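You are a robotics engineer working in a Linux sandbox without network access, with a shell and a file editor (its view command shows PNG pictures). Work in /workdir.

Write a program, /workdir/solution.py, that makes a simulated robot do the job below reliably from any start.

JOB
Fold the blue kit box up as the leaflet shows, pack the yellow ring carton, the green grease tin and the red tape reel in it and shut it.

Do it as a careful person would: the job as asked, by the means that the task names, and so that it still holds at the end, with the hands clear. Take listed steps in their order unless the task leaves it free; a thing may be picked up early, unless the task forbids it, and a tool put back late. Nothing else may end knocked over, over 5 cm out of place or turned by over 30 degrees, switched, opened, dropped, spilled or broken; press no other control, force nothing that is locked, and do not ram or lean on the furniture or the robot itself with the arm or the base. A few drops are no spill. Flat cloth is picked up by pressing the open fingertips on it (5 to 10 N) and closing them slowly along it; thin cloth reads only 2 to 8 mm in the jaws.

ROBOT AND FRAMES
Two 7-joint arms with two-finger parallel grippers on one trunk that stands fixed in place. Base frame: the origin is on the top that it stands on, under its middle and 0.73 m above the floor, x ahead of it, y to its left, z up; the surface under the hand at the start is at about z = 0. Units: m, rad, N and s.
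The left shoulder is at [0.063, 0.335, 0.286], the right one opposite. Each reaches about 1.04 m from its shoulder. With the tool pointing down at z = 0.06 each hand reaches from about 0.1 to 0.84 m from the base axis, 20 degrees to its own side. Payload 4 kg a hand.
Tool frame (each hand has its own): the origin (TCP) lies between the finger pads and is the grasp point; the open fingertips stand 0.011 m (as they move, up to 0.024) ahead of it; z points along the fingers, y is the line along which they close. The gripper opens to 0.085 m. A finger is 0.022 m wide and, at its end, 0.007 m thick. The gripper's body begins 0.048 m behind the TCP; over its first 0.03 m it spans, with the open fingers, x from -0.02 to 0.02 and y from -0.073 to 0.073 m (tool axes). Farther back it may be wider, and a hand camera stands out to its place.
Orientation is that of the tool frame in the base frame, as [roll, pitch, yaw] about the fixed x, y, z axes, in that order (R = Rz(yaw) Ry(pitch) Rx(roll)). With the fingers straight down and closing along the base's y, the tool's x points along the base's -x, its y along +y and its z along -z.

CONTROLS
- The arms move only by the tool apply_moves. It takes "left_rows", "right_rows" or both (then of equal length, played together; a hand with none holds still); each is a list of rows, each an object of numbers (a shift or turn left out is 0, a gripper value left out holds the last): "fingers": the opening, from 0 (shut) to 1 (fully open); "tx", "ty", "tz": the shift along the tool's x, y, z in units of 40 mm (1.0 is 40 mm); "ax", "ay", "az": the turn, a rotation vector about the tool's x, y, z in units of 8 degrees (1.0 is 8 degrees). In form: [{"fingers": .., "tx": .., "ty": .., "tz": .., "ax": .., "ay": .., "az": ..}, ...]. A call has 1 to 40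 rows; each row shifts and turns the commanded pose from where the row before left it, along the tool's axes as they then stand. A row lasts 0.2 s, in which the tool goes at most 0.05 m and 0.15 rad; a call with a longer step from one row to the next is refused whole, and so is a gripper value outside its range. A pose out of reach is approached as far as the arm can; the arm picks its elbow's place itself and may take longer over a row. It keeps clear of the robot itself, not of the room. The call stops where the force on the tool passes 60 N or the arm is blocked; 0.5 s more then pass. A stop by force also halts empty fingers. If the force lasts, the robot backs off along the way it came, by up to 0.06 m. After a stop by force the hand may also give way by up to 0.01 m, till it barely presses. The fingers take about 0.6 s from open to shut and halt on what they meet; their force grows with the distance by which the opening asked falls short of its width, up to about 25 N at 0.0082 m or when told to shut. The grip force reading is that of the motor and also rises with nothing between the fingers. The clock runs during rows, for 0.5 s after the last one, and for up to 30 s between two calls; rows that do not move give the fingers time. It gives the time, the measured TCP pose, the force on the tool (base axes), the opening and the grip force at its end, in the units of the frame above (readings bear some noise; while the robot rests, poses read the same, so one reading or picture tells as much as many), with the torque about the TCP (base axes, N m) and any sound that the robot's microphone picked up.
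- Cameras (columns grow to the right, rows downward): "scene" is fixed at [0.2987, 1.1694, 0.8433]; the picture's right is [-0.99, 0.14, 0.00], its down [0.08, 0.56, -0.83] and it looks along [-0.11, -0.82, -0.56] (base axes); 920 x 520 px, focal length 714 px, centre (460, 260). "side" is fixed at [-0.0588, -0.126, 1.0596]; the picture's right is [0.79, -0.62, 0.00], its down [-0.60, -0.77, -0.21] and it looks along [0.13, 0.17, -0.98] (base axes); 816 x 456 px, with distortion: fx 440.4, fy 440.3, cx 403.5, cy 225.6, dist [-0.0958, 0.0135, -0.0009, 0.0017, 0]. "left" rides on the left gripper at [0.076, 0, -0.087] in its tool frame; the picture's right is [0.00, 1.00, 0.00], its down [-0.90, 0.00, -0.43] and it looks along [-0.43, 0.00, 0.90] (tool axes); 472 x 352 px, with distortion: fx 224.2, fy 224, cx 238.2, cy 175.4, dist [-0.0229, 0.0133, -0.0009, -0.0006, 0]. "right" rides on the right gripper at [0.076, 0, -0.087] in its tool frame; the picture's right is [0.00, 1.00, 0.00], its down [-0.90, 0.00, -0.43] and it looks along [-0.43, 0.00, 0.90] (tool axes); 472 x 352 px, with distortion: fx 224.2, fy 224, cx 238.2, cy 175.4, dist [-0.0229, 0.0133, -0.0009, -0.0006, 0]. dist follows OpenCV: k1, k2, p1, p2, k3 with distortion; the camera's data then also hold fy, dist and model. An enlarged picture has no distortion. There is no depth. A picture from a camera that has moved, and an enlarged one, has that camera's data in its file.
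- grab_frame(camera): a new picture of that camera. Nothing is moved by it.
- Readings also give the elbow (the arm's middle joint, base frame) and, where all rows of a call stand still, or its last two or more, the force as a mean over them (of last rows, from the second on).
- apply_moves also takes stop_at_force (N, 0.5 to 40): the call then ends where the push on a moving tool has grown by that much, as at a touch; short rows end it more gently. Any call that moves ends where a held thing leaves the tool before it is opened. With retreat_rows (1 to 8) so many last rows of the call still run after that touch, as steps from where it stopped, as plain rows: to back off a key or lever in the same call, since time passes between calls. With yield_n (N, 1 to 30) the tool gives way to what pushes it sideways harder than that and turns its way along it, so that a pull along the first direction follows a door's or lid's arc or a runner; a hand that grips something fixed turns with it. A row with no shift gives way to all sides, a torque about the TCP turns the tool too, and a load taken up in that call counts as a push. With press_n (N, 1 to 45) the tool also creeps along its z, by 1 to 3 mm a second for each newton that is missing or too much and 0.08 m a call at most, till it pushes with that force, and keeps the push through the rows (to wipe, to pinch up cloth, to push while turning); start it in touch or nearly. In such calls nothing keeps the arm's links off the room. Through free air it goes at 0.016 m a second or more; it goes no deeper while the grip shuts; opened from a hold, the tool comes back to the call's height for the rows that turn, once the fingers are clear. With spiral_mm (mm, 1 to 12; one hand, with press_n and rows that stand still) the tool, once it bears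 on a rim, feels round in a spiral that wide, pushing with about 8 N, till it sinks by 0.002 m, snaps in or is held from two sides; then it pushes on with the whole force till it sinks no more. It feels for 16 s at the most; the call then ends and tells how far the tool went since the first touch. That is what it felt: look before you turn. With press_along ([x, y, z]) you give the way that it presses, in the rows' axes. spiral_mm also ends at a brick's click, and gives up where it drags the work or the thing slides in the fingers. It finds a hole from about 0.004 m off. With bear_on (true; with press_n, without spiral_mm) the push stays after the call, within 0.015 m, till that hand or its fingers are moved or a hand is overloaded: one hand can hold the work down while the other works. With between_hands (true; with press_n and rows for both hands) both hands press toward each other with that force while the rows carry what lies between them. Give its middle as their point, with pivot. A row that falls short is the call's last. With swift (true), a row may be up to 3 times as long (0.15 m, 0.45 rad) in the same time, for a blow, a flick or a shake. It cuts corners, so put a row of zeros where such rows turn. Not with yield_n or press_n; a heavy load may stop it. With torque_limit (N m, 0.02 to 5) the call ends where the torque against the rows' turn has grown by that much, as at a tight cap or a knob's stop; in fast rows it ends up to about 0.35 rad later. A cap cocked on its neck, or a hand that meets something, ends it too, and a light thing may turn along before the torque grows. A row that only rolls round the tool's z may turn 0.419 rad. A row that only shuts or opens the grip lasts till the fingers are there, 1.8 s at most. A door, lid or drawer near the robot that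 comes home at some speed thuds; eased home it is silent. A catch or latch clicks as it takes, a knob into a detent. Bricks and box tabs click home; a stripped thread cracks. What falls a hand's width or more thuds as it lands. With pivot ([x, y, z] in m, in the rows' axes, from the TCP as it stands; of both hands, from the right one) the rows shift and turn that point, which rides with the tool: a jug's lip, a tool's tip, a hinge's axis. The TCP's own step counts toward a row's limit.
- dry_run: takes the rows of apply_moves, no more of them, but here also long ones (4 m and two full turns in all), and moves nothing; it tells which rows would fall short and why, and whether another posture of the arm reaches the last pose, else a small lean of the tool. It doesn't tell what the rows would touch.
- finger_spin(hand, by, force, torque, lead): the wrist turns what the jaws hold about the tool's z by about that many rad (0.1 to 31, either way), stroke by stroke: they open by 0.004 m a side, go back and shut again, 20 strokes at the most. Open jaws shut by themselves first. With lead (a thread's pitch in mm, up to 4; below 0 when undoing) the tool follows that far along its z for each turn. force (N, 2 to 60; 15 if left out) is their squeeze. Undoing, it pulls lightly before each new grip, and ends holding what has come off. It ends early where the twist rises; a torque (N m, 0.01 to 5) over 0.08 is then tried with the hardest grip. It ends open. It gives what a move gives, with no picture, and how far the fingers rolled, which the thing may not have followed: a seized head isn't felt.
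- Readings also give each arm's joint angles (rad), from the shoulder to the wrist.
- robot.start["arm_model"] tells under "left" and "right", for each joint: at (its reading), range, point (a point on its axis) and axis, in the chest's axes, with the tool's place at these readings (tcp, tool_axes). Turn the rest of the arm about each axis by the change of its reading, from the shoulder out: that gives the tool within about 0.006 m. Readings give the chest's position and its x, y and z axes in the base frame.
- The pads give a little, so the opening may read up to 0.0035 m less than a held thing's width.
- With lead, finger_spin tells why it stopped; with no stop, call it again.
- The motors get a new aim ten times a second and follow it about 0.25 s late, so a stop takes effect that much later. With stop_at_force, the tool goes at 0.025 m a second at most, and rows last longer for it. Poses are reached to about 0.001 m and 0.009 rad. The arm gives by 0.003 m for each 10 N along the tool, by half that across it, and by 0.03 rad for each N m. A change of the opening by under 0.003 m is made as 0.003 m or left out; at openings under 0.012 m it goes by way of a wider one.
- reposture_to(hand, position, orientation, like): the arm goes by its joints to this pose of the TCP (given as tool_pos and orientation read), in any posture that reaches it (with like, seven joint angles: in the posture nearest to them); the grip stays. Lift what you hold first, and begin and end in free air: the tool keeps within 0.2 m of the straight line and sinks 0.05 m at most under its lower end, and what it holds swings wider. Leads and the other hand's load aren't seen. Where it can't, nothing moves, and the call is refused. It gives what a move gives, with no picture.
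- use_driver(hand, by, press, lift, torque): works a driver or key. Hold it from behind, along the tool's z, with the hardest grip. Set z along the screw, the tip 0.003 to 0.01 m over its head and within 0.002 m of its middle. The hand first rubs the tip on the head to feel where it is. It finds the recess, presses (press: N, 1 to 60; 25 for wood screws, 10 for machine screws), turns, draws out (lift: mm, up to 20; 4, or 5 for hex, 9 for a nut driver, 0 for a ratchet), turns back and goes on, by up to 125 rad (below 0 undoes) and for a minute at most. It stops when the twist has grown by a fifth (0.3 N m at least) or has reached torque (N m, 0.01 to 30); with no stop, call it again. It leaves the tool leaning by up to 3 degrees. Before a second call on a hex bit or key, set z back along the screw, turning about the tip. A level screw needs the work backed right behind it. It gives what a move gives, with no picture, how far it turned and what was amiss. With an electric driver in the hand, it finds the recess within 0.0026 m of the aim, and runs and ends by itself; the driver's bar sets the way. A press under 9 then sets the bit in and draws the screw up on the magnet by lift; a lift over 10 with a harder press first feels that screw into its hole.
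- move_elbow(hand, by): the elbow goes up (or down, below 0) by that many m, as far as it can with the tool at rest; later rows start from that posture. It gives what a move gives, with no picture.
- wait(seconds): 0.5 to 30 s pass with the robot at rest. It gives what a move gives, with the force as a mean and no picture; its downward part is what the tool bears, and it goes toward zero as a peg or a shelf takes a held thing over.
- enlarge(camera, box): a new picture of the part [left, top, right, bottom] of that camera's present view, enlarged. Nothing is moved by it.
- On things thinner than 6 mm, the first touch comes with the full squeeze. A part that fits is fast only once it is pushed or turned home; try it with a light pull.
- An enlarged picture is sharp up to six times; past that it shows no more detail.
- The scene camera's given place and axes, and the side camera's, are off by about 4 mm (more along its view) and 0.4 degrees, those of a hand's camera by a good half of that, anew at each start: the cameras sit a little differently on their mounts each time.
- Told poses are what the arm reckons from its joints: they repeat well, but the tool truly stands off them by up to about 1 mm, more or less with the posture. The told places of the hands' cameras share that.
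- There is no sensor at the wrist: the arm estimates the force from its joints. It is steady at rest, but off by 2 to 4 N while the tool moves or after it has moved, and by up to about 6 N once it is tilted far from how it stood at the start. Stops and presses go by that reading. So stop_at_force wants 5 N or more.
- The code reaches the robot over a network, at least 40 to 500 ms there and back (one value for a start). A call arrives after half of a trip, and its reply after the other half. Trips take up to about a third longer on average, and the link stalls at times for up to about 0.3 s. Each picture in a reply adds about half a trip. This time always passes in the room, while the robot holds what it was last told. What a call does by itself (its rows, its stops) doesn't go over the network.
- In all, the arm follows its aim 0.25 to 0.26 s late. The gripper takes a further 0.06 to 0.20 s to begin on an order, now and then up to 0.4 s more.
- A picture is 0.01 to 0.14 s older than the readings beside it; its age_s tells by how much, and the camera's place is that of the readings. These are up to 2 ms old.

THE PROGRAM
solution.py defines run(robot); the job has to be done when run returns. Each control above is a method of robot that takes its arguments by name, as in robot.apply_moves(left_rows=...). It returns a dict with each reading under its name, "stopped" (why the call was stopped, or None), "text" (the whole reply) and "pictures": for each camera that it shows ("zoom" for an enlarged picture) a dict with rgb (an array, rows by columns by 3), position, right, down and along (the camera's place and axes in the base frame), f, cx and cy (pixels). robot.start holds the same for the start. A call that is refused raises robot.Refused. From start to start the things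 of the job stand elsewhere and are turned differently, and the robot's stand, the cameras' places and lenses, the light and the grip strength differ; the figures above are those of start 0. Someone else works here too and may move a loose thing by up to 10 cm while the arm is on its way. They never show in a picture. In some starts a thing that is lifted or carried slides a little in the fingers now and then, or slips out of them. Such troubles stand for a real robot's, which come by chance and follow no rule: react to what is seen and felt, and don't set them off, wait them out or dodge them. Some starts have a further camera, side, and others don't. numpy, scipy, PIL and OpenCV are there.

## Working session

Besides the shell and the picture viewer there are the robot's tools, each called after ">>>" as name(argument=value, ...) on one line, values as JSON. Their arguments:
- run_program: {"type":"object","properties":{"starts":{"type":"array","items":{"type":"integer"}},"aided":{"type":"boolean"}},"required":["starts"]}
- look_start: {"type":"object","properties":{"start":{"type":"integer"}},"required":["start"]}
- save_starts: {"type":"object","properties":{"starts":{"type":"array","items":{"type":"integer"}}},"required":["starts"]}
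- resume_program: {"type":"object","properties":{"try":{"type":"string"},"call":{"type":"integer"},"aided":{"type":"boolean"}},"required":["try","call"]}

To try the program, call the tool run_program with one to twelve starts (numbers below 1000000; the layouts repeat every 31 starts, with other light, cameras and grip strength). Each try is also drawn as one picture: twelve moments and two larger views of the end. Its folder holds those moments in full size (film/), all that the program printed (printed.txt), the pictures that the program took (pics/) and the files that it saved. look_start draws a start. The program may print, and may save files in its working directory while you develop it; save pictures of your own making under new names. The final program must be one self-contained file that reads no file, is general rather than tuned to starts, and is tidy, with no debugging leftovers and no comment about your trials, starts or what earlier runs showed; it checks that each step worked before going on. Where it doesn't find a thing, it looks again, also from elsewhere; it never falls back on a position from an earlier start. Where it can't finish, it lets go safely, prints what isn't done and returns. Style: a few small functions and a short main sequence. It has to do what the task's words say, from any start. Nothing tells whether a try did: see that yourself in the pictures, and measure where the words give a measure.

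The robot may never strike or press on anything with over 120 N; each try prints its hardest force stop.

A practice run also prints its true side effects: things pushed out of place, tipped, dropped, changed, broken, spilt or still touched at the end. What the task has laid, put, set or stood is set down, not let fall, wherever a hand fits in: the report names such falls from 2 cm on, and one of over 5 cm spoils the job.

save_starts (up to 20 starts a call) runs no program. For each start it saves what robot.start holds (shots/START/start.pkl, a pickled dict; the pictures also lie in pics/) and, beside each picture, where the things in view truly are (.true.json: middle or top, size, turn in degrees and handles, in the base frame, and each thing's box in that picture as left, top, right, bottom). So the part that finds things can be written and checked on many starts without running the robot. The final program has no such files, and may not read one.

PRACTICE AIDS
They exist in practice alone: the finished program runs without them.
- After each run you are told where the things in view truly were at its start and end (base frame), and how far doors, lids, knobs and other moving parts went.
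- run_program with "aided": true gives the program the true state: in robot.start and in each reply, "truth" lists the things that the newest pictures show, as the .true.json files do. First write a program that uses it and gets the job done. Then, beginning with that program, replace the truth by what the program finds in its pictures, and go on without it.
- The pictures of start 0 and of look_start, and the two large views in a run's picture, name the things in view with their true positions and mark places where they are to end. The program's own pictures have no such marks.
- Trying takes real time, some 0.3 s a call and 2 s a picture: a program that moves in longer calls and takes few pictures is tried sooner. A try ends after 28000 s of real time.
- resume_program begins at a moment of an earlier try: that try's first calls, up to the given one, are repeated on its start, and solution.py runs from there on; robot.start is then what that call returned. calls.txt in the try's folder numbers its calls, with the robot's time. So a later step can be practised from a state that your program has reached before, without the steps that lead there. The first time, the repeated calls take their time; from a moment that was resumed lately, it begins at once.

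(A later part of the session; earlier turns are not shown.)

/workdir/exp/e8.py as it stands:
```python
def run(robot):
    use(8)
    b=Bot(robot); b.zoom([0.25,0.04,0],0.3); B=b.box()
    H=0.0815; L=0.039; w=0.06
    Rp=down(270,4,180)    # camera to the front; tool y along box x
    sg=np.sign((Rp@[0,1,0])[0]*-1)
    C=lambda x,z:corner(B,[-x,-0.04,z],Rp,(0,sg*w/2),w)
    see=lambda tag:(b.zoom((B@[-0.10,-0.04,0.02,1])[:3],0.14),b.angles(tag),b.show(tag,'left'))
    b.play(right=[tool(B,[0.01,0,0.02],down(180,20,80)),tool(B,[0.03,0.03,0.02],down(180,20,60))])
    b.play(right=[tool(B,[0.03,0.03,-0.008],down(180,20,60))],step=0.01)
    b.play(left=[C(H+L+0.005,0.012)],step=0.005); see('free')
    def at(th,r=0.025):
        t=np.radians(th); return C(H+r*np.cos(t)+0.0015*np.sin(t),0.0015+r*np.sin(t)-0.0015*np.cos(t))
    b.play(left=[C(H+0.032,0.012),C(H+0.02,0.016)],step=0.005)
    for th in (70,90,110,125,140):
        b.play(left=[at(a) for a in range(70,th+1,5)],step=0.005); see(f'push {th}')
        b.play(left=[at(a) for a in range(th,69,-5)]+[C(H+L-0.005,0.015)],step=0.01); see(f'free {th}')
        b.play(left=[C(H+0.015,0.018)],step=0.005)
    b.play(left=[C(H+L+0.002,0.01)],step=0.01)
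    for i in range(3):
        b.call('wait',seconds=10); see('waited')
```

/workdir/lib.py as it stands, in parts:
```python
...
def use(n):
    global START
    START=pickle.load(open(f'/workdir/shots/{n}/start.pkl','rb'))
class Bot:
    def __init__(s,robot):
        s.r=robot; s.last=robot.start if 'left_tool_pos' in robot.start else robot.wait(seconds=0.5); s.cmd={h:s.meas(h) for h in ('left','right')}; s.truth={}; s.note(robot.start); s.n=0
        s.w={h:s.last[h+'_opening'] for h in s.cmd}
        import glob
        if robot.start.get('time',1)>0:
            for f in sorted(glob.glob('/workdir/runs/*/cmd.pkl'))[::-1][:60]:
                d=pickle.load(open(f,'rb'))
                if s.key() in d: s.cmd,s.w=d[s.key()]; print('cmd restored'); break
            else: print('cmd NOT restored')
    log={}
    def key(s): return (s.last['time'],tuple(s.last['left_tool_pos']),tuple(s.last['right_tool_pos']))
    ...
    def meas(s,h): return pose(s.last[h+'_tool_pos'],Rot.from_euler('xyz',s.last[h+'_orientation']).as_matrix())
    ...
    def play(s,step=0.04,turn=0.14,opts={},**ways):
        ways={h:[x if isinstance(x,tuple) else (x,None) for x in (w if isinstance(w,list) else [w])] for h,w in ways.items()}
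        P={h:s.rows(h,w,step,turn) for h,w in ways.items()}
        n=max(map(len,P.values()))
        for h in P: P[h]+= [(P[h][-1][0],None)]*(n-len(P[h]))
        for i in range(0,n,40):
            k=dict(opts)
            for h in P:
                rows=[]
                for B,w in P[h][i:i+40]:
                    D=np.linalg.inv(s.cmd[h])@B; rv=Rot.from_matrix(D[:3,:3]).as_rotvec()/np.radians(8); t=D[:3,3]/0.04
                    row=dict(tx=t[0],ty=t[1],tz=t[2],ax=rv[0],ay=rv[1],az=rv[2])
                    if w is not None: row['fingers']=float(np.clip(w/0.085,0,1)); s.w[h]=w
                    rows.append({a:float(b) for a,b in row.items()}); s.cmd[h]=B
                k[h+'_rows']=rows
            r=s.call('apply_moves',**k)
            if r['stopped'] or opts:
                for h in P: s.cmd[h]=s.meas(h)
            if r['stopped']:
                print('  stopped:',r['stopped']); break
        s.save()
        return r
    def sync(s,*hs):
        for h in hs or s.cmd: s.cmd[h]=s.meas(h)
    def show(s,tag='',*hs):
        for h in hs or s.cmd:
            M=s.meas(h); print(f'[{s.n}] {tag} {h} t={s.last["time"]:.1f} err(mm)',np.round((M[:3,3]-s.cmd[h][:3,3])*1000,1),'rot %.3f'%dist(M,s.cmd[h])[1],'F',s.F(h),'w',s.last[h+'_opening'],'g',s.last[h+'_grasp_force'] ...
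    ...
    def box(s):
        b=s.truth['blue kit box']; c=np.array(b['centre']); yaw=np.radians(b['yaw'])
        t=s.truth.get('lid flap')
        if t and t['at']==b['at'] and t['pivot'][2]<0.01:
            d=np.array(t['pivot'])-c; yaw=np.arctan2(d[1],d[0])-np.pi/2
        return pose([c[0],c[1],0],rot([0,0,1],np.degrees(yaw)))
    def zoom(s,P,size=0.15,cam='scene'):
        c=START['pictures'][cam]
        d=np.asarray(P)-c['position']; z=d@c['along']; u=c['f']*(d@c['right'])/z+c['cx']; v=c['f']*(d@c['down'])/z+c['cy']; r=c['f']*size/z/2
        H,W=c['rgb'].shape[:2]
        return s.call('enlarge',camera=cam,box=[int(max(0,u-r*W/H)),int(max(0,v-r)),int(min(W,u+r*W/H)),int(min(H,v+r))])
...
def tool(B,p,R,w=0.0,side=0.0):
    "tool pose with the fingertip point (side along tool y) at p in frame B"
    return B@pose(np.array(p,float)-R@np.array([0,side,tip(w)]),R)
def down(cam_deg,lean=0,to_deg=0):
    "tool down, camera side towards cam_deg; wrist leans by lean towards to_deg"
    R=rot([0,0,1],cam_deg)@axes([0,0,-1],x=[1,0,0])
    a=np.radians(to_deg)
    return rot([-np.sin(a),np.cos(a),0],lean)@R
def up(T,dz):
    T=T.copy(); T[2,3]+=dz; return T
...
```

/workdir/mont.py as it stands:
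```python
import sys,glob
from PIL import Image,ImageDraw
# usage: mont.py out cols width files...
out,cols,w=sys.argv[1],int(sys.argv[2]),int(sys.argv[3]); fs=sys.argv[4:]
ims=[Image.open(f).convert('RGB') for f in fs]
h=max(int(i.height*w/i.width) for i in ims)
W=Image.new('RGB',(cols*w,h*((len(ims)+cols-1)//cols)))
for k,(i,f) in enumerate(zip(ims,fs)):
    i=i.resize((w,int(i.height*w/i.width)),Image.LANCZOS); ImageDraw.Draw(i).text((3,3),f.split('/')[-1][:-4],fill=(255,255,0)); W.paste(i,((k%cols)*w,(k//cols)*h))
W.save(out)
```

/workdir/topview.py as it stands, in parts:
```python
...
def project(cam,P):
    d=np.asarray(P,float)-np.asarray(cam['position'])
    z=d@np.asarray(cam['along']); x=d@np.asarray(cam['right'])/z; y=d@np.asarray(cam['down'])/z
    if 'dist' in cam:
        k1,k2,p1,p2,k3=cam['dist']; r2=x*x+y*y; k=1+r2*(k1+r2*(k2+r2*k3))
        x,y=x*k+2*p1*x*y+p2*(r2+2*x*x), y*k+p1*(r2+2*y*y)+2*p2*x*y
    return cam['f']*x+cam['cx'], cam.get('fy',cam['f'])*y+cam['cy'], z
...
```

>>> resume_program(try="011_start8", call=50, aided=true)

```text
start 8: the program ran to its end; ended at 173 s after 38 calls; force stops 0; side effects: kit box is still touched; kit box left side is still touched; picture: runs/012_start8/film.png
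truly, at the start (base frame, m): blue kit box middle [0.214, 0.049, 0.002], turned -172.0 degrees; yellow ring carton middle [0.186, 0.325, 0.009], turned 36.0 degrees; blue kit box inside top [0.214, 0.047, 0.003], turned -172.0 degrees; green grease tin middle [0.176, -0.363, 0.009], turned 133.0 degrees; red tape reel middle [0.038, -0.222, 0.009], turned 64.0 degrees; leaflet middle [0.511, -0.101, 0.133], turned -90.0 degrees; blue kit box left lid wing middle [0.332, -0.137, 0.002], turned to 0.0 degrees (shut 90.0, open 0.0); blue kit box lid flap middle [0.253, -0.237, 0.002], turned to 0.0 degrees (shut 90.0, open 0.0); blue kit box lid middle [0.241, -0.147, 0.002], turned to 0.0 degrees (shut 90.0, open 0.0); blue kit box left front ear middle [0.3, 0.164, 0.002], turned to 0.0 degrees (shut 90.0, open 0.0); blue kit box left side middle [0.314, 0.063, 0.002], turned to 0.0 degrees (shut 90.0, open 0.0); blue kit box left back ear middle [0.327, -0.037, 0.002], turned to 0.0 degrees (shut 90.0, open 0.0); blue kit box front wall middle [0.2, 0.149, 0.002], turned to -0.0 degrees (shut 90.0, open 0.0); blue kit box wall top middle [0.197, 0.172, 0.002], turned to 0.0 degrees (shut 90.0, open 0.0); blue kit box inner wall middle [0.194, 0.194, 0.002], turned to 0.0 degrees (shut 90.0, open 0.0); blue kit box right lid wing middle [0.15, -0.162, 0.002], turned to 0.0 degrees (shut 90.0, open 0.0)
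truly, at the end (base frame, m): blue kit box middle [0.25, 0.043, 0.001], turned -176.0 degrees; yellow ring carton middle [0.186, 0.325, 0.009], turned 36.0 degrees; blue kit box inside top [0.25, 0.041, 0.003], turned -176.0 degrees; green grease tin middle [0.176, -0.363, 0.009], turned 133.0 degrees; red tape reel middle [0.038, -0.222, 0.009], turned 64.0 degrees; blue kit box left side middle [0.35, 0.05, 0.003], turned to 5.3 degrees (shut 90.0, open 0.0); blue kit box left front ear middle [0.342, 0.153, 0.003], turned to -0.0 degrees (shut 90.0, open 0.0); blue kit box back wall middle [0.257, -0.058, 0.001], turned to 0.3 degrees (shut 90.0, open 0.0); blue kit box right side middle [0.149, 0.035, 0.002], turned to 0.4 degrees (shut 90.0, open 0.0); blue kit box right back ear middle [0.157, -0.065, 0.002], turned to 1.2 degrees (shut 90.0, open 0.0); blue kit box front wall middle [0.242, 0.144, 0.002], turned to 0.1 degrees (shut 90.0, open 0.0); blue kit box wall top middle [0.24, 0.166, 0.002], turned to -0.0 degrees (shut 90.0, open 0.0); blue kit box inner wall middle [0.238, 0.189, 0.002], turned to -0.0 degrees (shut 90.0, open 0.0); blue kit box left back ear middle [0.358, -0.05, 0.003], turned to 0.1 degrees (shut 90.0, open 0.0); blue kit box right front ear middle [0.141, 0.137, 0.002], turned to 0.1 degrees (shut 90.0, open 0.0); blue kit box lid middle [0.265, -0.154, 0.002], turned to -0.3 degrees (shut 90.0, open 0.0)
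truly, parts that move: blue kit box left lid wing turns from 90 (shut) to 0 (open) degrees: 0 at the start, 0 to 0.2 on the way, 0.2 at the end; blue kit box lid flap turns from 90 (shut) to 0 (open) degrees: 0 at the start, 0 to 0 on the way, 0 at the end; blue kit box lid turns from 90 (shut) to 0 (open) degrees: 0 at the start, -0.3 to 0 on the way, -0.3 at the end; blue kit box left front ear turns from 90 (shut) to 0 (open) degrees: 0 at the start, 0 to 0 on the way, -0 at the end; blue kit box left side turns from 90 (shut) to 0 (open) degrees: 0 at the start, 0 to 41.6 on the way, 5.3 at the end; blue kit box left back ear turns from 90 (shut) to 0 (open) degrees: 0 at the start, 0 to 0.1 on the way, 0.1 at the end; blue kit box front wall turns from 90 (shut) to 0 (open) degrees: -0 at the start, -0 to 0.1 on the way, 0.1 at the end; blue kit box wall top turns from 90 (shut) to 0 (open) degrees: 0 at the start, 0 to 0 on the way, -0 at the end
.0, 'right back ear': 1.1} box [0.248, 0.041, 0.001] -175.0 0
[8] push 70 left t=98.4 err(mm) [-10.2  -1.3  -2.8] rot 0.030 F [-0.1 -1.6  0.1] w 0.0605 g 0.2
[10] free 70 angles {'left side': 12.8, 'right back ear': 1.1} box [0.248, 0.041, 0.001] -175.0 0
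[10] free 70 left t=100.4 err(mm) [-10.2  -1.4  -4.4] rot 0.031 F [-2.8 -3.1  1.3] w 0.0605 g 0.1
[13] push 90 angles {'left side': 13.0, 'right back ear': 1.1} box [0.249, 0.041, 0.001] -175.0 0
[13] push 90 left t=104.3 err(mm) [-9.7 -1.  -2.9] rot 0.029 F [-0.1 -3.  -0.2] w 0.0605 g 0.1
[15] free 90 angles {'left side': 13.0, 'right back ear': 1.1} box [0.249, 0.041, 0.001] -175.0 0
[15] free 90 left t=107.1 err(mm) [-10.4  -1.9  -3.8] rot 0.030 F [-0.3 -0.9  1.5] w 0.0605 g 0.0
[18] push 110 angles {'left side': 13.0, 'right back ear': 1.1} box [0.249, 0.041, 0.001] -175.0 0
[18] push 110 left t=112.0 err(mm) [-9.7 -1.3 -2.9] rot 0.029 F [-0.2 -2.4  0.7] w 0.0605 g 0.1
[20] free 110 angles {'left side': 13.0, 'right back ear': 1.1} box [0.249, 0.041, 0.001] -175.0 0
[20] free 110 left t=115.6 err(mm) [-9.9 -1.7 -4. ] rot 0.032 F [ 0.  -3.2  1.7] w 0.0605 g 0.0
[23] push 125 angles {'left side': 13.0, 'right back ear': 1.1} box [0.249, 0.041, 0.001] -175.0 0
[23] push 125 left t=121.1 err(mm) [-10.3  -1.   -2.3] rot 0.029 F [-0.1 -2.2  1.6] w 0.0605 g 0.0
[25] free 125 angles {'left side': 13.0, 'right back ear': 1.1} box [0.249, 0.041, 0.001] -175.0 0
[25] free 125 left t=125.3 err(mm) [-9.8 -1.6 -3.4] rot 0.031 F [-0.3 -0.7  0.7] w 0.0605 g 0.0
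[28] push 140 angles {'left side': 13.0, 'right back ear': 1.1} box [0.249, 0.042, 0.001] -175.0 0
[28] push 140 left t=131.4 err(mm) [-10.7  -0.8  -2.6] rot 0.030 F [-2.  -1.9 -0.9] w 0.0605 g 0.1
[30] free 140 angles {'left side': 13.0, 'right back ear': 1.1} box [0.249, 0.042, 0.001] -175.0 0
[30] free 140 left t=136.2 err(mm) [-10.4  -1.2  -4.1] rot 0.030 F [-1.8 -2.3  0.4] w 0.0605 g 0.0
[34] waited angles {'left side': 5.7, 'right back ear': 1.1} box [0.249, 0.042, 0.001] -176.0 0
[34] waited left t=150.5 err(mm) [-10.8  -1.9  -3.4] rot 0.029 F [-3.1 -1.   3.6] w 0.0608 g 0.3
[36] waited angles {'left side': 5.5, 'right back ear': 1.2} box [0.249, 0.042, 0.001] -176.0 0
[36] waited left t=161.6 err(mm) [-10.8  -1.8  -3.4] rot 0.027 F [-3.  -0.5  3.3] w 0.0605 g 0.9
[38] waited angles {'left side': 5.3, 'right back ear': 1.2} box [0.25, 0.043, 0.001] -176.0 0
[38] waited left t=172.9 err(mm) [-10.8  -1.8  -3.4] rot 0.027 F [-3.  -0.3  3.5] w 0.0605 g 0.0
```

```bash
cd /workdir; head -8 runs/012*/printed.txt | cut -c1-300; ls runs/011* | head; sed -n 48,53p runs/011*/calls.txt;  sed -n 48,53p runs/012*/calls.txt; python3 -c "
import pickle
d=pickle.load(open('runs/011_start8/cmd.pkl','rb')); print(list(d)[-2:])
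d=pickle.load(open('runs/012_start8/cmd.pkl','rb')); print(list(d)[:2])"
```

```text
cmd NOT restored
[5] free angles {'left side': 7.6, 'right back ear': 1.1} box [0.248, 0.04, 0.001] -175.0 0
[5] free left t=94.6 err(mm) [-10.5  -1.8  -3.1] rot 0.029 F [-1.2 -1.   1.9] w 0.0605 g 0.1
[8] push 70 angles {'left side': 13.0, 'right back ear': 1.1} box [0.248, 0.041, 0.001] -175.0 0
[8] push 70 left t=98.4 err(mm) [-10.2  -1.3  -2.8] rot 0.030 F [-0.1 -1.6  0.1] w 0.0605 g 0.2
[10] free 70 angles {'left side': 12.8, 'right back ear': 1.1} box [0.248, 0.041, 0.001] -175.0 0
[10] free 70 left t=100.4 err(mm) [-10.2  -1.4  -4.4] rot 0.031 F [-2.8 -3.1  1.3] w 0.0605 g 0.1
[13] push 90 angles {'left side': 13.0, 'right back ear': 1.1} box [0.249, 0.041, 0.001] -175.0 0
calls.txt
cmd.pkl
film
film.png
pics
printed.txt
solution.py
48 88.1 s apply_moves
49 88.3 s enlarge
50 89.6 s apply_moves
51 89.9 s enlarge
48 88.1 s apply_moves
49 88.3 s enlarge
50 89.6 s apply_moves
51 89.9 s enlarge
52 91.5 s apply_moves
53 92.8 s apply_moves
[(88.1, (0.3289, 0.0884, 0.0404), (0.239, 0.0326, 0.0254)), (89.6, (0.3255, 0.088, 0.0451), (0.2389, 0.0326, 0.0254))]
[(91.5, (0.3148, 0.0862, 0.041), (0.2205, 0.0021, 0.0327)), (92.8, (0.3149, 0.0863, 0.0412), (0.2203, 0.0017, 0.0261))]
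```

```bash
cd /workdir; python3 - <<'EOF'
s=open('lib.py').read()
s=s.replace("""                if s.key() in d: s.cmd,s.w=d[s.key()]; print('cmd restored'); break
            else: print('cmd NOT restored')""","""                t,l,r=s.key()
                hit=[k for k in d if -1.2<k[0]-t<0.25 and np.abs(np.r_[k[1],k[2]]-np.r_[l,r]).max()<0.0007]
                if hit: s.cmd,s.w=map(dict,d[hit[-1]]); print('cmd restored',hit[-1],s.key()); break
            else: raise Exception(f'cmd NOT restored {s.key()}')""")
open('lib.py','w').write(s)
EOF
./mk exp/e8.py
```

```text
(no output)
```

>>> resume_program(try="011_start8", call=50, aided=true)

```text
start 8: the program ran to its end; ended at 185 s after 38 calls; force stops 1, the hardest at 60 N; side effects: kit box is still touched; picture: runs/013_start8/film.png
truly, at the start (base frame, m): blue kit box middle [0.214, 0.049, 0.002], turned -172.0 degrees; yellow ring carton middle [0.186, 0.325, 0.009], turned 36.0 degrees; blue kit box inside top [0.214, 0.047, 0.003], turned -172.0 degrees; green grease tin middle [0.176, -0.363, 0.009], turned 133.0 degrees; red tape reel middle [0.038, -0.222, 0.009], turned 64.0 degrees; leaflet middle [0.511, -0.101, 0.133], turned -90.0 degrees; blue kit box left lid wing middle [0.332, -0.137, 0.002], turned to 0.0 degrees (shut 90.0, open 0.0); blue kit box lid flap middle [0.253, -0.237, 0.002], turned to 0.0 degrees (shut 90.0, open 0.0); blue kit box lid middle [0.241, -0.147, 0.002], turned to 0.0 degrees (shut 90.0, open 0.0); blue kit box left front ear middle [0.3, 0.164, 0.002], turned to 0.0 degrees (shut 90.0, open 0.0); blue kit box left side middle [0.314, 0.063, 0.002], turned to 0.0 degrees (shut 90.0, open 0.0); blue kit box left back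 ear middle [0.327, -0.037, 0.002], turned to 0.0 degrees (shut 90.0, open 0.0); blue kit box front wall middle [0.2, 0.149, 0.002], turned to -0.0 degrees (shut 90.0, open 0.0); blue kit box wall top middle [0.197, 0.172, 0.002], turned to 0.0 degrees (shut 90.0, open 0.0); blue kit box inner wall middle [0.194, 0.194, 0.002], turned to 0.0 degrees (shut 90.0, open 0.0); blue kit box right lid wing middle [0.15, -0.162, 0.002], turned to 0.0 degrees (shut 90.0, open 0.0)
truly, at the end (base frame, m): blue kit box middle [0.237, 0.027, 0.001], turned -175.0 degrees; yellow ring carton middle [0.186, 0.325, 0.009], turned 36.0 degrees; blue kit box inside top [0.237, 0.026, 0.003], turned -175.0 degrees; green grease tin middle [0.176, -0.363, 0.009], turned 133.0 degrees; red tape reel middle [0.038, -0.222, 0.009], turned 64.0 degrees; blue kit box left front ear middle [0.327, 0.138, 0.007], turned to -0.0 degrees (shut 90.0, open 0.0); blue kit box left side middle [0.337, 0.036, 0.007], turned to 16.7 degrees (shut 90.0, open 0.0); blue kit box right side middle [0.136, 0.018, 0.002], turned to 0.4 degrees (shut 90.0, open 0.0); blue kit box back wall middle [0.246, -0.074, 0.002], turned to 0.1 degrees (shut 90.0, open 0.0); blue kit box front wall middle [0.228, 0.128, 0.002], turned to 0.2 degrees (shut 90.0, open 0.0); blue kit box right back ear middle [0.145, -0.082, 0.002], turned to 0.5 degrees (shut 90.0, open 0.0); blue kit box wall top middle [0.226, 0.151, 0.002], turned to -0.0 degrees (shut 90.0, open 0.0); blue kit box left back ear middle [0.345, -0.064, 0.007], turned to 0.1 degrees (shut 90.0, open 0.0); blue kit box right front ear middle [0.127, 0.12, 0.002], turned to 0.2 degrees (shut 90.0, open 0.0); blue kit box inner wall middle [0.224,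 0.173, 0.002], turned to -0.0 degrees (shut 90.0, open 0.0); blue kit box lid middle [0.254, -0.169, 0.002], turned to -0.1 degrees (shut 90.0, open 0.0)
truly, parts that move: blue kit box left lid wing turns from 90 (shut) to 0 (open) degrees: 0 at the start, 0 to 0 on the way, 0 at the end; blue kit box lid flap turns from 90 (shut) to 0 (open) degrees: 0 at the start, 0 to 0 on the way, 0 at the end; blue kit box lid turns from 90 (shut) to 0 (open) degrees: 0 at the start, -0.1 to 0 on the way, -0.1 at the end; blue kit box left front ear turns from 90 (shut) to 0 (open) degrees: 0 at the start, 0 to 0 on the way, -0 at the end; blue kit box left side turns from 90 (shut) to 0 (open) degrees: 0 at the start, 0 to 41.6 on the way, 16.7 at the end; blue kit box left back ear turns from 90 (shut) to 0 (open) degrees: 0 at the start, 0 to 0.1 on the way, 0.1 at the end; blue kit box front wall turns from 90 (shut) to 0 (open) degrees: -0 at the start, -0 to 0.2 on the way, 0.2 at the end; blue kit box wall top turns from 90 (shut) to 0 (open) degrees: 0 at the start, 0 to 0 on the way, -0 at the end
-3.1 -0.1] w 0.0605 g 0.0
[8] push 70 angles {'left side': 16.8, 'right back ear': 0.5} box [0.238, 0.029, 0.001] -175.0 0
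[8] push 70 left t=100.3 err(mm) [9.1 2.1 3. ] rot 0.026 F [-0.8 -0.6 -1.3] w 0.0605 g 0.1
[10] free 70 angles {'left side': 16.8, 'right back ear': 0.5} box [0.237, 0.028, 0.001] -175.0 0
[10] free 70 left t=102.9 err(mm) [9.4 2.6 3.2] rot 0.026 F [ 1.3 -2.5  0.9] w 0.0605 g 0.0
[13] push 90 angles {'left side': 16.8, 'right back ear': 0.5} box [0.237, 0.028, 0.001] -175.0 0
[13] push 90 left t=108.1 err(mm) [8.6 2.2 3. ] rot 0.026 F [-0.3 -0.1  1.1] w 0.0605 g 0.1
[15] free 90 angles {'left side': 16.8, 'right back ear': 0.5} box [0.237, 0.028, 0.001] -175.0 0
[15] free 90 left t=111.5 err(mm) [8.8 2.9 3.5] rot 0.026 F [-0.6 -1.2 -0.7] w 0.0605 g 0.1
[18] push 110 angles {'left side': 16.8, 'right back ear': 0.5} box [0.237, 0.028, 0.001] -175.0 0
[18] push 110 left t=117.5 err(mm) [8.7 1.9 2.5] rot 0.026 F [ 0.6 -0.9 -1. ] w 0.0605 g 0.2
[20] free 110 angles {'left side': 16.8, 'right back ear': 0.5} box [0.237, 0.028, 0.001] -175.0 0
[20] free 110 left t=121.9 err(mm) [8.8 2.7 4. ] rot 0.026 F [-0.5 -1.7  1.3] w 0.0605 g 0.0
[23] push 125 angles {'left side': 16.7, 'right back ear': 0.5} box [0.237, 0.028, 0.001] -175.0 0
[23] push 125 left t=128.7 err(mm) [9.4 1.7 2.4] rot 0.026 F [ 1.2 -2.7  0.2] w 0.0605 g 0.0
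[25] free 125 angles {'left side': 16.7, 'right back ear': 0.5} box [0.237, 0.028, 0.001] -175.0 0
[25] free 125 left t=133.7 err(mm) [9.  2.6 3.5] rot 0.026 F [ 0.  -0.3  1. ] w 0.0605 g 0.1
[28] push 140 angles {'left side': 16.7, 'right back ear': 0.5} box [0.237, 0.028, 0.001] -175.0 0
[28] push 140 left t=140.7 err(mm) [9.2 1.6 2.3] rot 0.026 F [-2.4 -1.7 -0.3] w 0.0605 g 0.0
[30] free 140 angles {'left side': 16.7, 'right back ear': 0.5} box [0.237, 0.028, 0.001] -175.0 0
[30] free 140 left t=146.2 err(mm) [8.8 2.7 3.5] rot 0.026 F [-1.9  0.3  0.4] w 0.0605 g 0.2
[34] waited angles {'left side': 16.7, 'right back ear': 0.5} box [0.237, 0.028, 0.001] -175.0 0
[34] waited left t=161.7 err(mm) [8.8 2.8 3.1] rot 0.026 F [-1.  -2.1 -1.4] w 0.0605 g 0.2
[36] waited angles {'left side': 16.7, 'right back ear': 0.5} box [0.237, 0.027, 0.001] -175.0 0
[36] waited left t=172.9 err(mm) [8.8 2.8 3.1] rot 0.026 F [-0.8 -2.1 -1.1] w 0.0605 g 0.1
[38] waited angles {'left side': 16.7, 'right back ear': 0.5} box [0.237, 0.027, 0.001] -175.0 0
[38] waited left t=184.1 err(mm) [8.8 2.8 3.1] rot 0.026 F [-1.  -2.4 -1.4] w 0.0605 g 0.2
```

```bash
cd /workdir; head -8 runs/013*/printed.txt | cut -c1-400; python3 mont.py v/m.png 3 600 $(ls runs/013_start8/pics/*zoom.png | tail -15 | head -3)
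```

```text
cmd restored (89.6, (0.3255, 0.088, 0.0451), (0.2389, 0.0326, 0.0254)) (89.6, (0.3252, 0.088, 0.045), (0.2388, 0.0327, 0.0254))
  stopped: stopped in row 2 (right hand): the force on the tool passed its limit at 60 N (the readings are from after the stop); the commanded pose is now the measured one
[5] free angles {'left side': 16.8, 'right back ear': 0.5} box [0.238, 0.029, 0.001] -175.0 0
[5] free left t=95.3 err(mm) [9.1 2.7 3.2] rot 0.026 F [-0.6 -3.1 -0.1] w 0.0605 g 0.0
[8] push 70 angles {'left side': 16.8, 'right back ear': 0.5} box [0.238, 0.029, 0.001] -175.0 0
[8] push 70 left t=100.3 err(mm) [9.1 2.1 3. ] rot 0.026 F [-0.8 -0.6 -1.3] w 0.0605 g 0.1
[10] free 70 angles {'left side': 16.8, 'right back ear': 0.5} box [0.237, 0.028, 0.001] -175.0 0
[10] free 70 left t=102.9 err(mm) [9.4 2.6 3.2] rot 0.026 F [ 1.3 -2.5  0.9] w 0.0605 g 0.0
```

View /workdir/v/m.png

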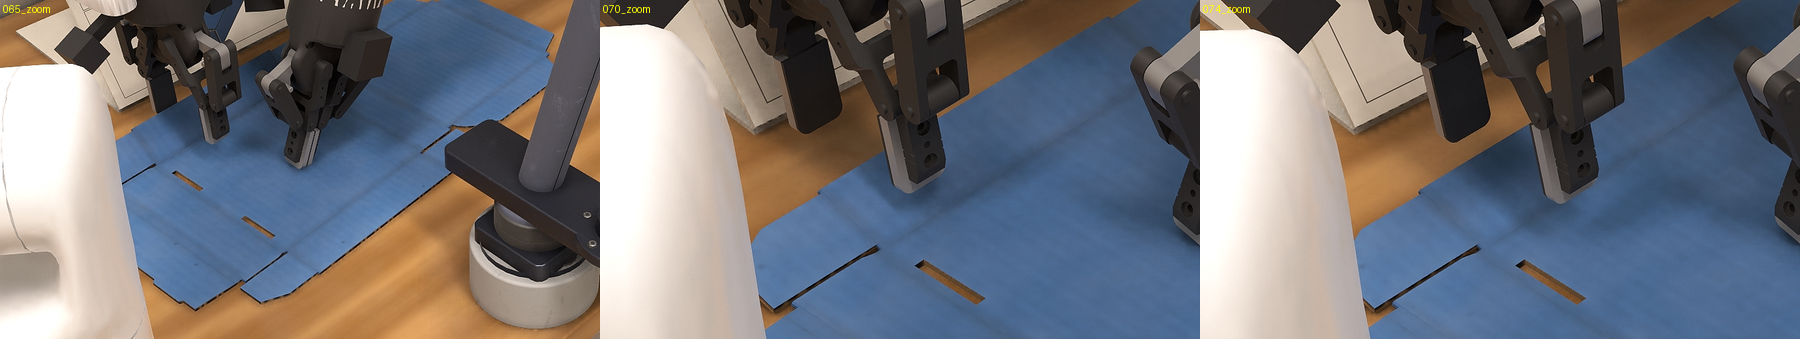

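```bash
cd /workdir; python3 - <<'EOF'
s=open('lib.py').read()
s=s.replace("""            if r['stopped'] or opts:
                for h in P: s.cmd[h]=s.meas(h)""","""            if r['stopped']: s.sync()
            elif opts:
                for h in P: s.cmd[h]=s.meas(h)""")
open('lib.py','w').write(s)
s=open('exp/e8.py').read()
s=s.replace("""    b.play(right=[tool(B,[0.01,0,0.02],down(180,20,80)),tool(B,[0.03,0.03,0.02],down(180,20,60))])
    b.play(right=[tool(B,[0.03,0.03,-0.008],down(180,20,60))],step=0.01)
    b.play(left=[C(H+L+0.005,0.012)],step=0.005); see('free')
""","""    b.play(left=[C(H+0.027,0.018)],step=0.005); see('eased')
    b.play(right=[tool(B,[0.01,0,0.02],down(180,20,80))],step=0.005); b.show()
    b.play(right=[tool(B,[0.03,0.03,0.02],down(180,20,60))]); b.show()
    b.play(right=[tool(B,[0.03,0.03,-0.008],down(180,20,60))],step=0.01)
    b.play(left=[C(H+L+0.005,0.008)],step=0.005); see('free'); B=b.box()
""").replace("C(H+0.032,0.012)","C(H+0.032,0.008)").replace("C(H+L-0.005,0.015)","C(H+L-0.005,0.012)")
open('exp/e8.py','w').write(s)
EOF
./mk exp/e8.py
```

```text
(no output)
```

>>> resume_program(try="011_start8", call=50, aided=true)

```text
start 8: the program ran to its end; ended at 178 s after 41 calls; force stops 0; side effects: kit box is still touched; picture: runs/014_start8/film.png
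truly, at the start (base frame, m): blue kit box middle [0.214, 0.049, 0.002], turned -172.0 degrees; yellow ring carton middle [0.186, 0.325, 0.009], turned 36.0 degrees; blue kit box inside top [0.214, 0.047, 0.003], turned -172.0 degrees; green grease tin middle [0.176, -0.363, 0.009], turned 133.0 degrees; red tape reel middle [0.038, -0.222, 0.009], turned 64.0 degrees; leaflet middle [0.511, -0.101, 0.133], turned -90.0 degrees; blue kit box left lid wing middle [0.332, -0.137, 0.002], turned to 0.0 degrees (shut 90.0, open 0.0); blue kit box lid flap middle [0.253, -0.237, 0.002], turned to 0.0 degrees (shut 90.0, open 0.0); blue kit box lid middle [0.241, -0.147, 0.002], turned to 0.0 degrees (shut 90.0, open 0.0); blue kit box left front ear middle [0.3, 0.164, 0.002], turned to 0.0 degrees (shut 90.0, open 0.0); blue kit box left side middle [0.314, 0.063, 0.002], turned to 0.0 degrees (shut 90.0, open 0.0); blue kit box left back ear middle [0.327, -0.037, 0.002], turned to 0.0 degrees (shut 90.0, open 0.0); blue kit box front wall middle [0.2, 0.149, 0.002], turned to -0.0 degrees (shut 90.0, open 0.0); blue kit box wall top middle [0.197, 0.172, 0.002], turned to 0.0 degrees (shut 90.0, open 0.0); blue kit box inner wall middle [0.194, 0.194, 0.002], turned to 0.0 degrees (shut 90.0, open 0.0); blue kit box right lid wing middle [0.15, -0.162, 0.002], turned to 0.0 degrees (shut 90.0, open 0.0)
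truly, at the end (base frame, m): blue kit box middle [0.246, 0.043, 0.001], turned -175.0 degrees; yellow ring carton middle [0.186, 0.325, 0.009], turned 36.0 degrees; blue kit box inside top [0.246, 0.041, 0.003], turned -175.0 degrees; green grease tin middle [0.176, -0.363, 0.009], turned 133.0 degrees; red tape reel middle [0.038, -0.222, 0.009], turned 64.0 degrees; blue kit box left side middle [0.334, 0.051, 0.02], turned to 67.8 degrees (shut 90.0, open 0.0); blue kit box left front ear middle [0.325, 0.153, 0.02], turned to -0.0 degrees (shut 90.0, open 0.0); blue kit box back wall middle [0.255, -0.058, 0.002], turned to 0.2 degrees (shut 90.0, open 0.0); blue kit box right side middle [0.145, 0.033, 0.002], turned to 0.4 degrees (shut 90.0, open 0.0); blue kit box right back ear middle [0.155, -0.067, 0.002], turned to 0.2 degrees (shut 90.0, open 0.0); blue kit box front wall middle [0.237, 0.143, 0.002], turned to 0.0 degrees (shut 90.0, open 0.0); blue kit box wall top middle [0.234, 0.166, 0.002], turned to 0.0 degrees (shut 90.0, open 0.0); blue kit box left back ear middle [0.344, -0.049, 0.019], turned to 0.1 degrees (shut 90.0, open 0.0); blue kit box inner wall middle [0.232, 0.189, 0.002], turned to 0.0 degrees (shut 90.0, open 0.0); blue kit box right front ear middle [0.136, 0.135, 0.002], turned to -0.0 degrees (shut 90.0, open 0.0); blue kit box lid middle [0.264, -0.154, 0.002], turned to -0.2 degrees (shut 90.0, open 0.0)
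truly, parts that move: blue kit box left lid wing turns from 90 (shut) to 0 (open) degrees: 0 at the start, 0 to 0 on the way, 0 at the end; blue kit box lid flap turns from 90 (shut) to 0 (open) degrees: 0 at the start, 0 to 0 on the way, 0 at the end; blue kit box lid turns from 90 (shut) to 0 (open) degrees: 0 at the start, -0.2 to 0 on the way, -0.2 at the end; blue kit box left front ear turns from 90 (shut) to 0 (open) degrees: 0 at the start, 0 to 0 on the way, -0 at the end; blue kit box left side turns from 90 (shut) to 0 (open) degrees: 0 at the start, 0 to 125.5 on the way, 67.8 at the end; blue kit box left back ear turns from 90 (shut) to 0 (open) degrees: 0 at the start, 0 to 0.1 on the way, 0.1 at the end; blue kit box front wall turns from 90 (shut) to 0 (open) degrees: -0 at the start, -0 to 0.1 on the way, 0 at the end; blue kit box wall top turns from 90 (shut) to 0 (open) degrees: 0 at the start, 0 to 0 on the way, 0 at the end
.6 -1. ] rot 0.004 F [ 0.2 -2.   1.6] w 0.0605 g 0.0
[5]  right t=94.8 err(mm) [ 0.2  0.2 -0.3] rot 0.005 F [-0.2  1.3 -0.4] w 0.0 g 19.8
[8] free angles {'left side': 17.6} box [0.246, 0.041, 0.001] -175.0 0
[8] free left t=97.8 err(mm) [-0.6  0.7 -0.6] rot 0.004 F [-0.3 -2.1  0.4] w 0.0605 g 0.1
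[11] push 70 angles {'left side': 68.1} box [0.246, 0.041, 0.001] -175.0 0
[11] push 70 left t=102.4 err(mm) [ 3.5 -0.5  2. ] rot 0.011 F [ 8.7 -2.   4.8] w 0.0624 g 4.3
[13] free 70 angles {'left side': 33.3} box [0.246, 0.041, 0.001] -175.0 0
[13] free 70 left t=104.4 err(mm) [-1.2  0.7 -0.3] rot 0.003 F [-0.8 -2.7  0. ] w 0.0608 g 0.1
[16] push 90 angles {'left side': 83.2} box [0.246, 0.042, 0.001] -175.0 0
[16] push 90 left t=108.4 err(mm) [1.9 0.5 0.4] rot 0.004 F [ 4.9 -0.3  0.9] w 0.0616 g 2.2
[18] free 90 angles {'left side': 42.3} box [0.246, 0.042, 0.001] -175.0 0
[18] free 90 left t=111.2 err(mm) [-0.7  1.  -0.7] rot 0.003 F [-1.4 -1.4 -0.1] w 0.0605 g 0.2
[21] push 110 angles {'left side': 100.9} box [0.246, 0.042, 0.001] -175.0 0
[21] push 110 left t=116.1 err(mm) [ 1.7  1.1 -0.1] rot 0.005 F [ 6.3 -0.7 -1.8] w 0.0616 g 2.5
[23] free 110 angles {'left side': 52.2} box [0.246, 0.042, 0.001] -175.0 0
[23] free 110 left t=119.8 err(mm) [-0.7  0.9 -0.6] rot 0.003 F [-1.4 -3.4  0.6] w 0.0608 g 0.0
[26] push 125 angles {'left side': 113.2} box [0.246, 0.042, 0.001] -175.0 0
[26] push 125 left t=125.3 err(mm) [1.9 1.1 1.4] rot 0.007 F [5.7 1.7 2.9] w 0.0619 g 3.2
[28] free 125 angles {'left side': 60.1} box [0.246, 0.042, 0.001] -175.0 0
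[28] free 125 left t=129.6 err(mm) [-0.4  1.1 -0.6] rot 0.003 F [-0.8 -2.2  0.1] w 0.0608 g 0.1
[31] push 140 angles {'left side': 125.5} box [0.246, 0.042, 0.001] -175.0 0
[31] push 140 left t=135.7 err(mm) [1.6 1.  3.4] rot 0.008 F [2.6 0.4 5.1] w 0.0616 g 2.6
[33] free 140 angles {'left side': 67.8} box [0.246, 0.042, 0.001] -175.0 0
[33] free 140 left t=140.5 err(mm) [0.8 0.9 0. ] rot 0.003 F [-0.4 -1.   0.8] w 0.0608 g 0.0
[37] waited angles {'left side': 67.8} box [0.246, 0.042, 0.001] -175.0 0
[37] waited left t=154.7 err(mm) [-0.2  1.   0.2] rot 0.003 F [-1.4 -0.7  1.9] w 0.0608 g 0.1
[39] waited angles {'left side': 67.8} box [0.246, 0.042, 0.001] -175.0 0
[39] waited left t=165.9 err(mm) [-0.2  1.   0.2] rot 0.003 F [-1.3 -1.1  2.1] w 0.0608 g 0.1
[41] waited angles {'left side': 67.8} box [0.246, 0.043, 0.001] -175.0 0
[41] waited left t=177.1 err(mm) [-0.2  1.   0.2] rot 0.003 F [-1.4 -0.8  1.9] w 0.0608 g 0.1
```

```bash
cd /workdir; head -12 runs/014*/printed.txt | cut -c1-300
```

```text
cmd restored (89.6, (0.3255, 0.088, 0.0451), (0.2389, 0.0326, 0.0254)) (89.6, (0.3252, 0.088, 0.045), (0.2388, 0.0327, 0.0254))
[3] eased angles {'left side': 30.1} box [0.25, 0.042, 0.001] -176.0 0
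[3] eased left t=91.4 err(mm) [4.  1.3 1. ] rot 0.014 F [7.4 0.2 2.5] w 0.0619 g 4.1
[4]  left t=93.8 err(mm) [-0.8  0.6 -1. ] rot 0.004 F [-0.1 -2.1  1.6] w 0.0605 g 0.1
[4]  right t=93.8 err(mm) [ 0.  -0.3  0.7] rot 0.006 F [-0.4  0.3 -1.3] w 0.0 g 19.4
[5]  left t=94.8 err(mm) [-0.7  0.6 -1. ] rot 0.004 F [ 0.2 -2.   1.6] w 0.0605 g 0.0
[5]  right t=94.8 err(mm) [ 0.2  0.2 -0.3] rot 0.005 F [-0.2  1.3 -0.4] w 0.0 g 19.8
[8] free angles {'left side': 17.6} box [0.246, 0.041, 0.001] -175.0 0
[8] free left t=97.8 err(mm) [-0.6  0.7 -0.6] rot 0.004 F [-0.3 -2.1  0.4] w 0.0605 g 0.1
[11] push 70 angles {'left side': 68.1} box [0.246, 0.041, 0.001] -175.0 0
[11] push 70 left t=102.4 err(mm) [ 3.5 -0.5  2. ] rot 0.011 F [ 8.7 -2.   4.8] w 0.0624 g 4.3
[13] free 70 angles {'left side': 33.3} box [0.246, 0.041, 0.001] -175.0 0
```

```bash
cd /workdir; cat > exp/e9.py <<'EOF'
def run(robot):
    use(25)
    b=Bot(robot); B=b.box()
    b.play(right=[up(b.cmd['right'],0.10)])
    out=[]
    for y in (-0.09,0.06,0.21):
        p=(B@[0,y,0,1])[:3]
        r=b.zoom(p,0.28,'side'); out.append(r['pictures']['zoom'])
    pickle.dump((B,out),open('z.pkl','wb'))
EOF
./mk exp/e9.py
```

```text
(no output)
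```

>>> run_program(starts=[25], aided=true)

```text
start 25: the program ran to its end; ended at 2 s after 4 calls; force stops 0; side effects: none; picture: runs/015_start25/film.png
truly, at the start (base frame, m): blue kit box middle [0.206, 0.097, 0.002], turned -176.0 degrees; yellow ring carton middle [0.313, 0.296, 0.009], turned 131.0 degrees; blue kit box inside top [0.206, 0.095, 0.003], turned -176.0 degrees; green grease tin middle [0.039, -0.106, 0.009], turned 51.0 degrees; red tape reel middle [0.37, -0.202, 0.009], turned -33.0 degrees; leaflet middle [0.528, 0.028, 0.133], turned -90.0 degrees; blue kit box left back ear middle [0.312, 0.003, 0.002], turned to 0.0 degrees (shut 90.0, open 0.0); blue kit box left lid wing middle [0.309, -0.097, 0.002], turned to 0.0 degrees (shut 90.0, open 0.0); blue kit box lid middle [0.218, -0.1, 0.002], turned to 0.0 degrees (shut 90.0, open 0.0); blue kit box left side middle [0.307, 0.103, 0.002], turned to 0.0 degrees (shut 90.0, open 0.0); blue kit box back wall middle [0.212, -0.004, 0.002], turned to -0.0 degrees (shut 90.0, open 0.0); blue kit box lid flap middle [0.223, -0.191, 0.002], turned to 0.0 degrees (shut 90.0, open 0.0); blue kit box left front ear middle [0.3, 0.205, 0.002], turned to 0.0 degrees (shut 90.0, open 0.0); blue kit box right lid wing middle [0.126, -0.108, 0.002], turned to 0.0 degrees (shut 90.0, open 0.0); blue kit box right back ear middle [0.111, -0.009, 0.002], turned to 0.0 degrees (shut 90.0, open 0.0); blue kit box front wall middle [0.199, 0.198, 0.002], turned to -0.0 degrees (shut 90.0, open 0.0)
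truly, at the end (base frame, m): blue kit box middle [0.206, 0.097, 0.002], turned -176.0 degrees; yellow ring carton middle [0.313, 0.296, 0.009], turned 131.0 degrees; blue kit box inside top [0.206, 0.095, 0.003], turned -176.0 degrees; green grease tin middle [0.039, -0.106, 0.009], turned 51.0 degrees; red tape reel middle [0.37, -0.202, 0.009], turned -33.0 degrees; leaflet middle [0.528, 0.028, 0.133], turned -90.0 degrees; blue kit box left front ear middle [0.3, 0.205, 0.002], turned to 0.0 degrees (shut 90.0, open 0.0); blue kit box left back ear middle [0.312, 0.003, 0.002], turned to 0.0 degrees (shut 90.0, open 0.0); blue kit box left lid wing middle [0.309, -0.097, 0.002], turned to 0.0 degrees (shut 90.0, open 0.0); blue kit box left side middle [0.307, 0.103, 0.002], turned to 0.0 degrees (shut 90.0, open 0.0); blue kit box inner wall middle [0.197, 0.243, 0.002], turned to 0.0 degrees (shut 90.0, open 0.0); blue kit box wall top middle [0.198, 0.221, 0.002], turned to 0.0 degrees (shut 90.0, open 0.0)
truly, parts that move: blue kit box left back ear turns from 90 (shut) to 0 (open) degrees: 0 at the start, 0 to 0 on the way, 0 at the end; blue kit box left lid wing turns from 90 (shut) to 0 (open) degrees: 0 at the start, 0 to 0 on the way, 0 at the end; blue kit box lid turns from 90 (shut) to 0 (open) degrees: 0 at the start, 0 to 0 on the way, 0 at the end; blue kit box left side turns from 90 (shut) to 0 (open) degrees: 0 at the start, 0 to 0 on the way, 0 at the end; blue kit box back wall turns from 90 (shut) to 0 (open) degrees: -0 at the start, -0 to -0 on the way, -0 at the end; blue kit box lid flap turns from 90 (shut) to 0 (open) degrees: 0 at the start, 0 to 0 on the way, 0 at the end; blue kit box left front ear turns from 90 (shut) to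 0 (open) degrees: 0 at the start, 0 to 0 on the way, 0 at the end; blue kit box right lid wing turns from 90 (shut) to 0 (open) degrees: 0 at the start, 0 to 0 on the way, 0 at the end
```

```bash
cd /workdir; cat > rect.py <<'EOF'
import pickle,numpy as np,cv2,glob
from topview import project
B,out=pickle.load(open(glob.glob('runs/015*/z.pkl')[0],'rb'))
res=0.0003
ys=np.arange(-0.18,0.32,res); xs=np.arange(-0.135,0.135,res)
X,Y=np.meshgrid(xs,ys,indexing='ij')
P=np.stack([X,Y,np.full_like(X,0.003),np.ones_like(X)],-1)@B.T
im=np.zeros(X.shape+(3,),np.uint8)
for c,(a,b) in zip(out,[(-1,-0.015),(-0.015,0.135),(0.135,1)]):
    u,v,d=project(c,P[...,:3]); I=cv2.remap(c['rgb'],u.astype('f4')-0.5,v.astype('f4')-0.5,cv2.INTER_CUBIC)
    m=(Y>=a)&(Y<b); im[m]=I[m]
for y in range(-180,320,20):
    j=int((y/1000+0.18)/res); im[::6,j]=255; cv2.putText(im,str(y),(j-12,14),0,0.45,(255,255,255),1)
for x in range(-120,121,20):
    i=int((x/1000+0.135)/res); im[i,::6]=255; cv2.putText(im,str(x),(2,i),0,0.45,(255,255,255),1)
cv2.imwrite('v/rect.png',im[...,::-1])
EOF
python3 rect.py
```

```text
(no output)
```

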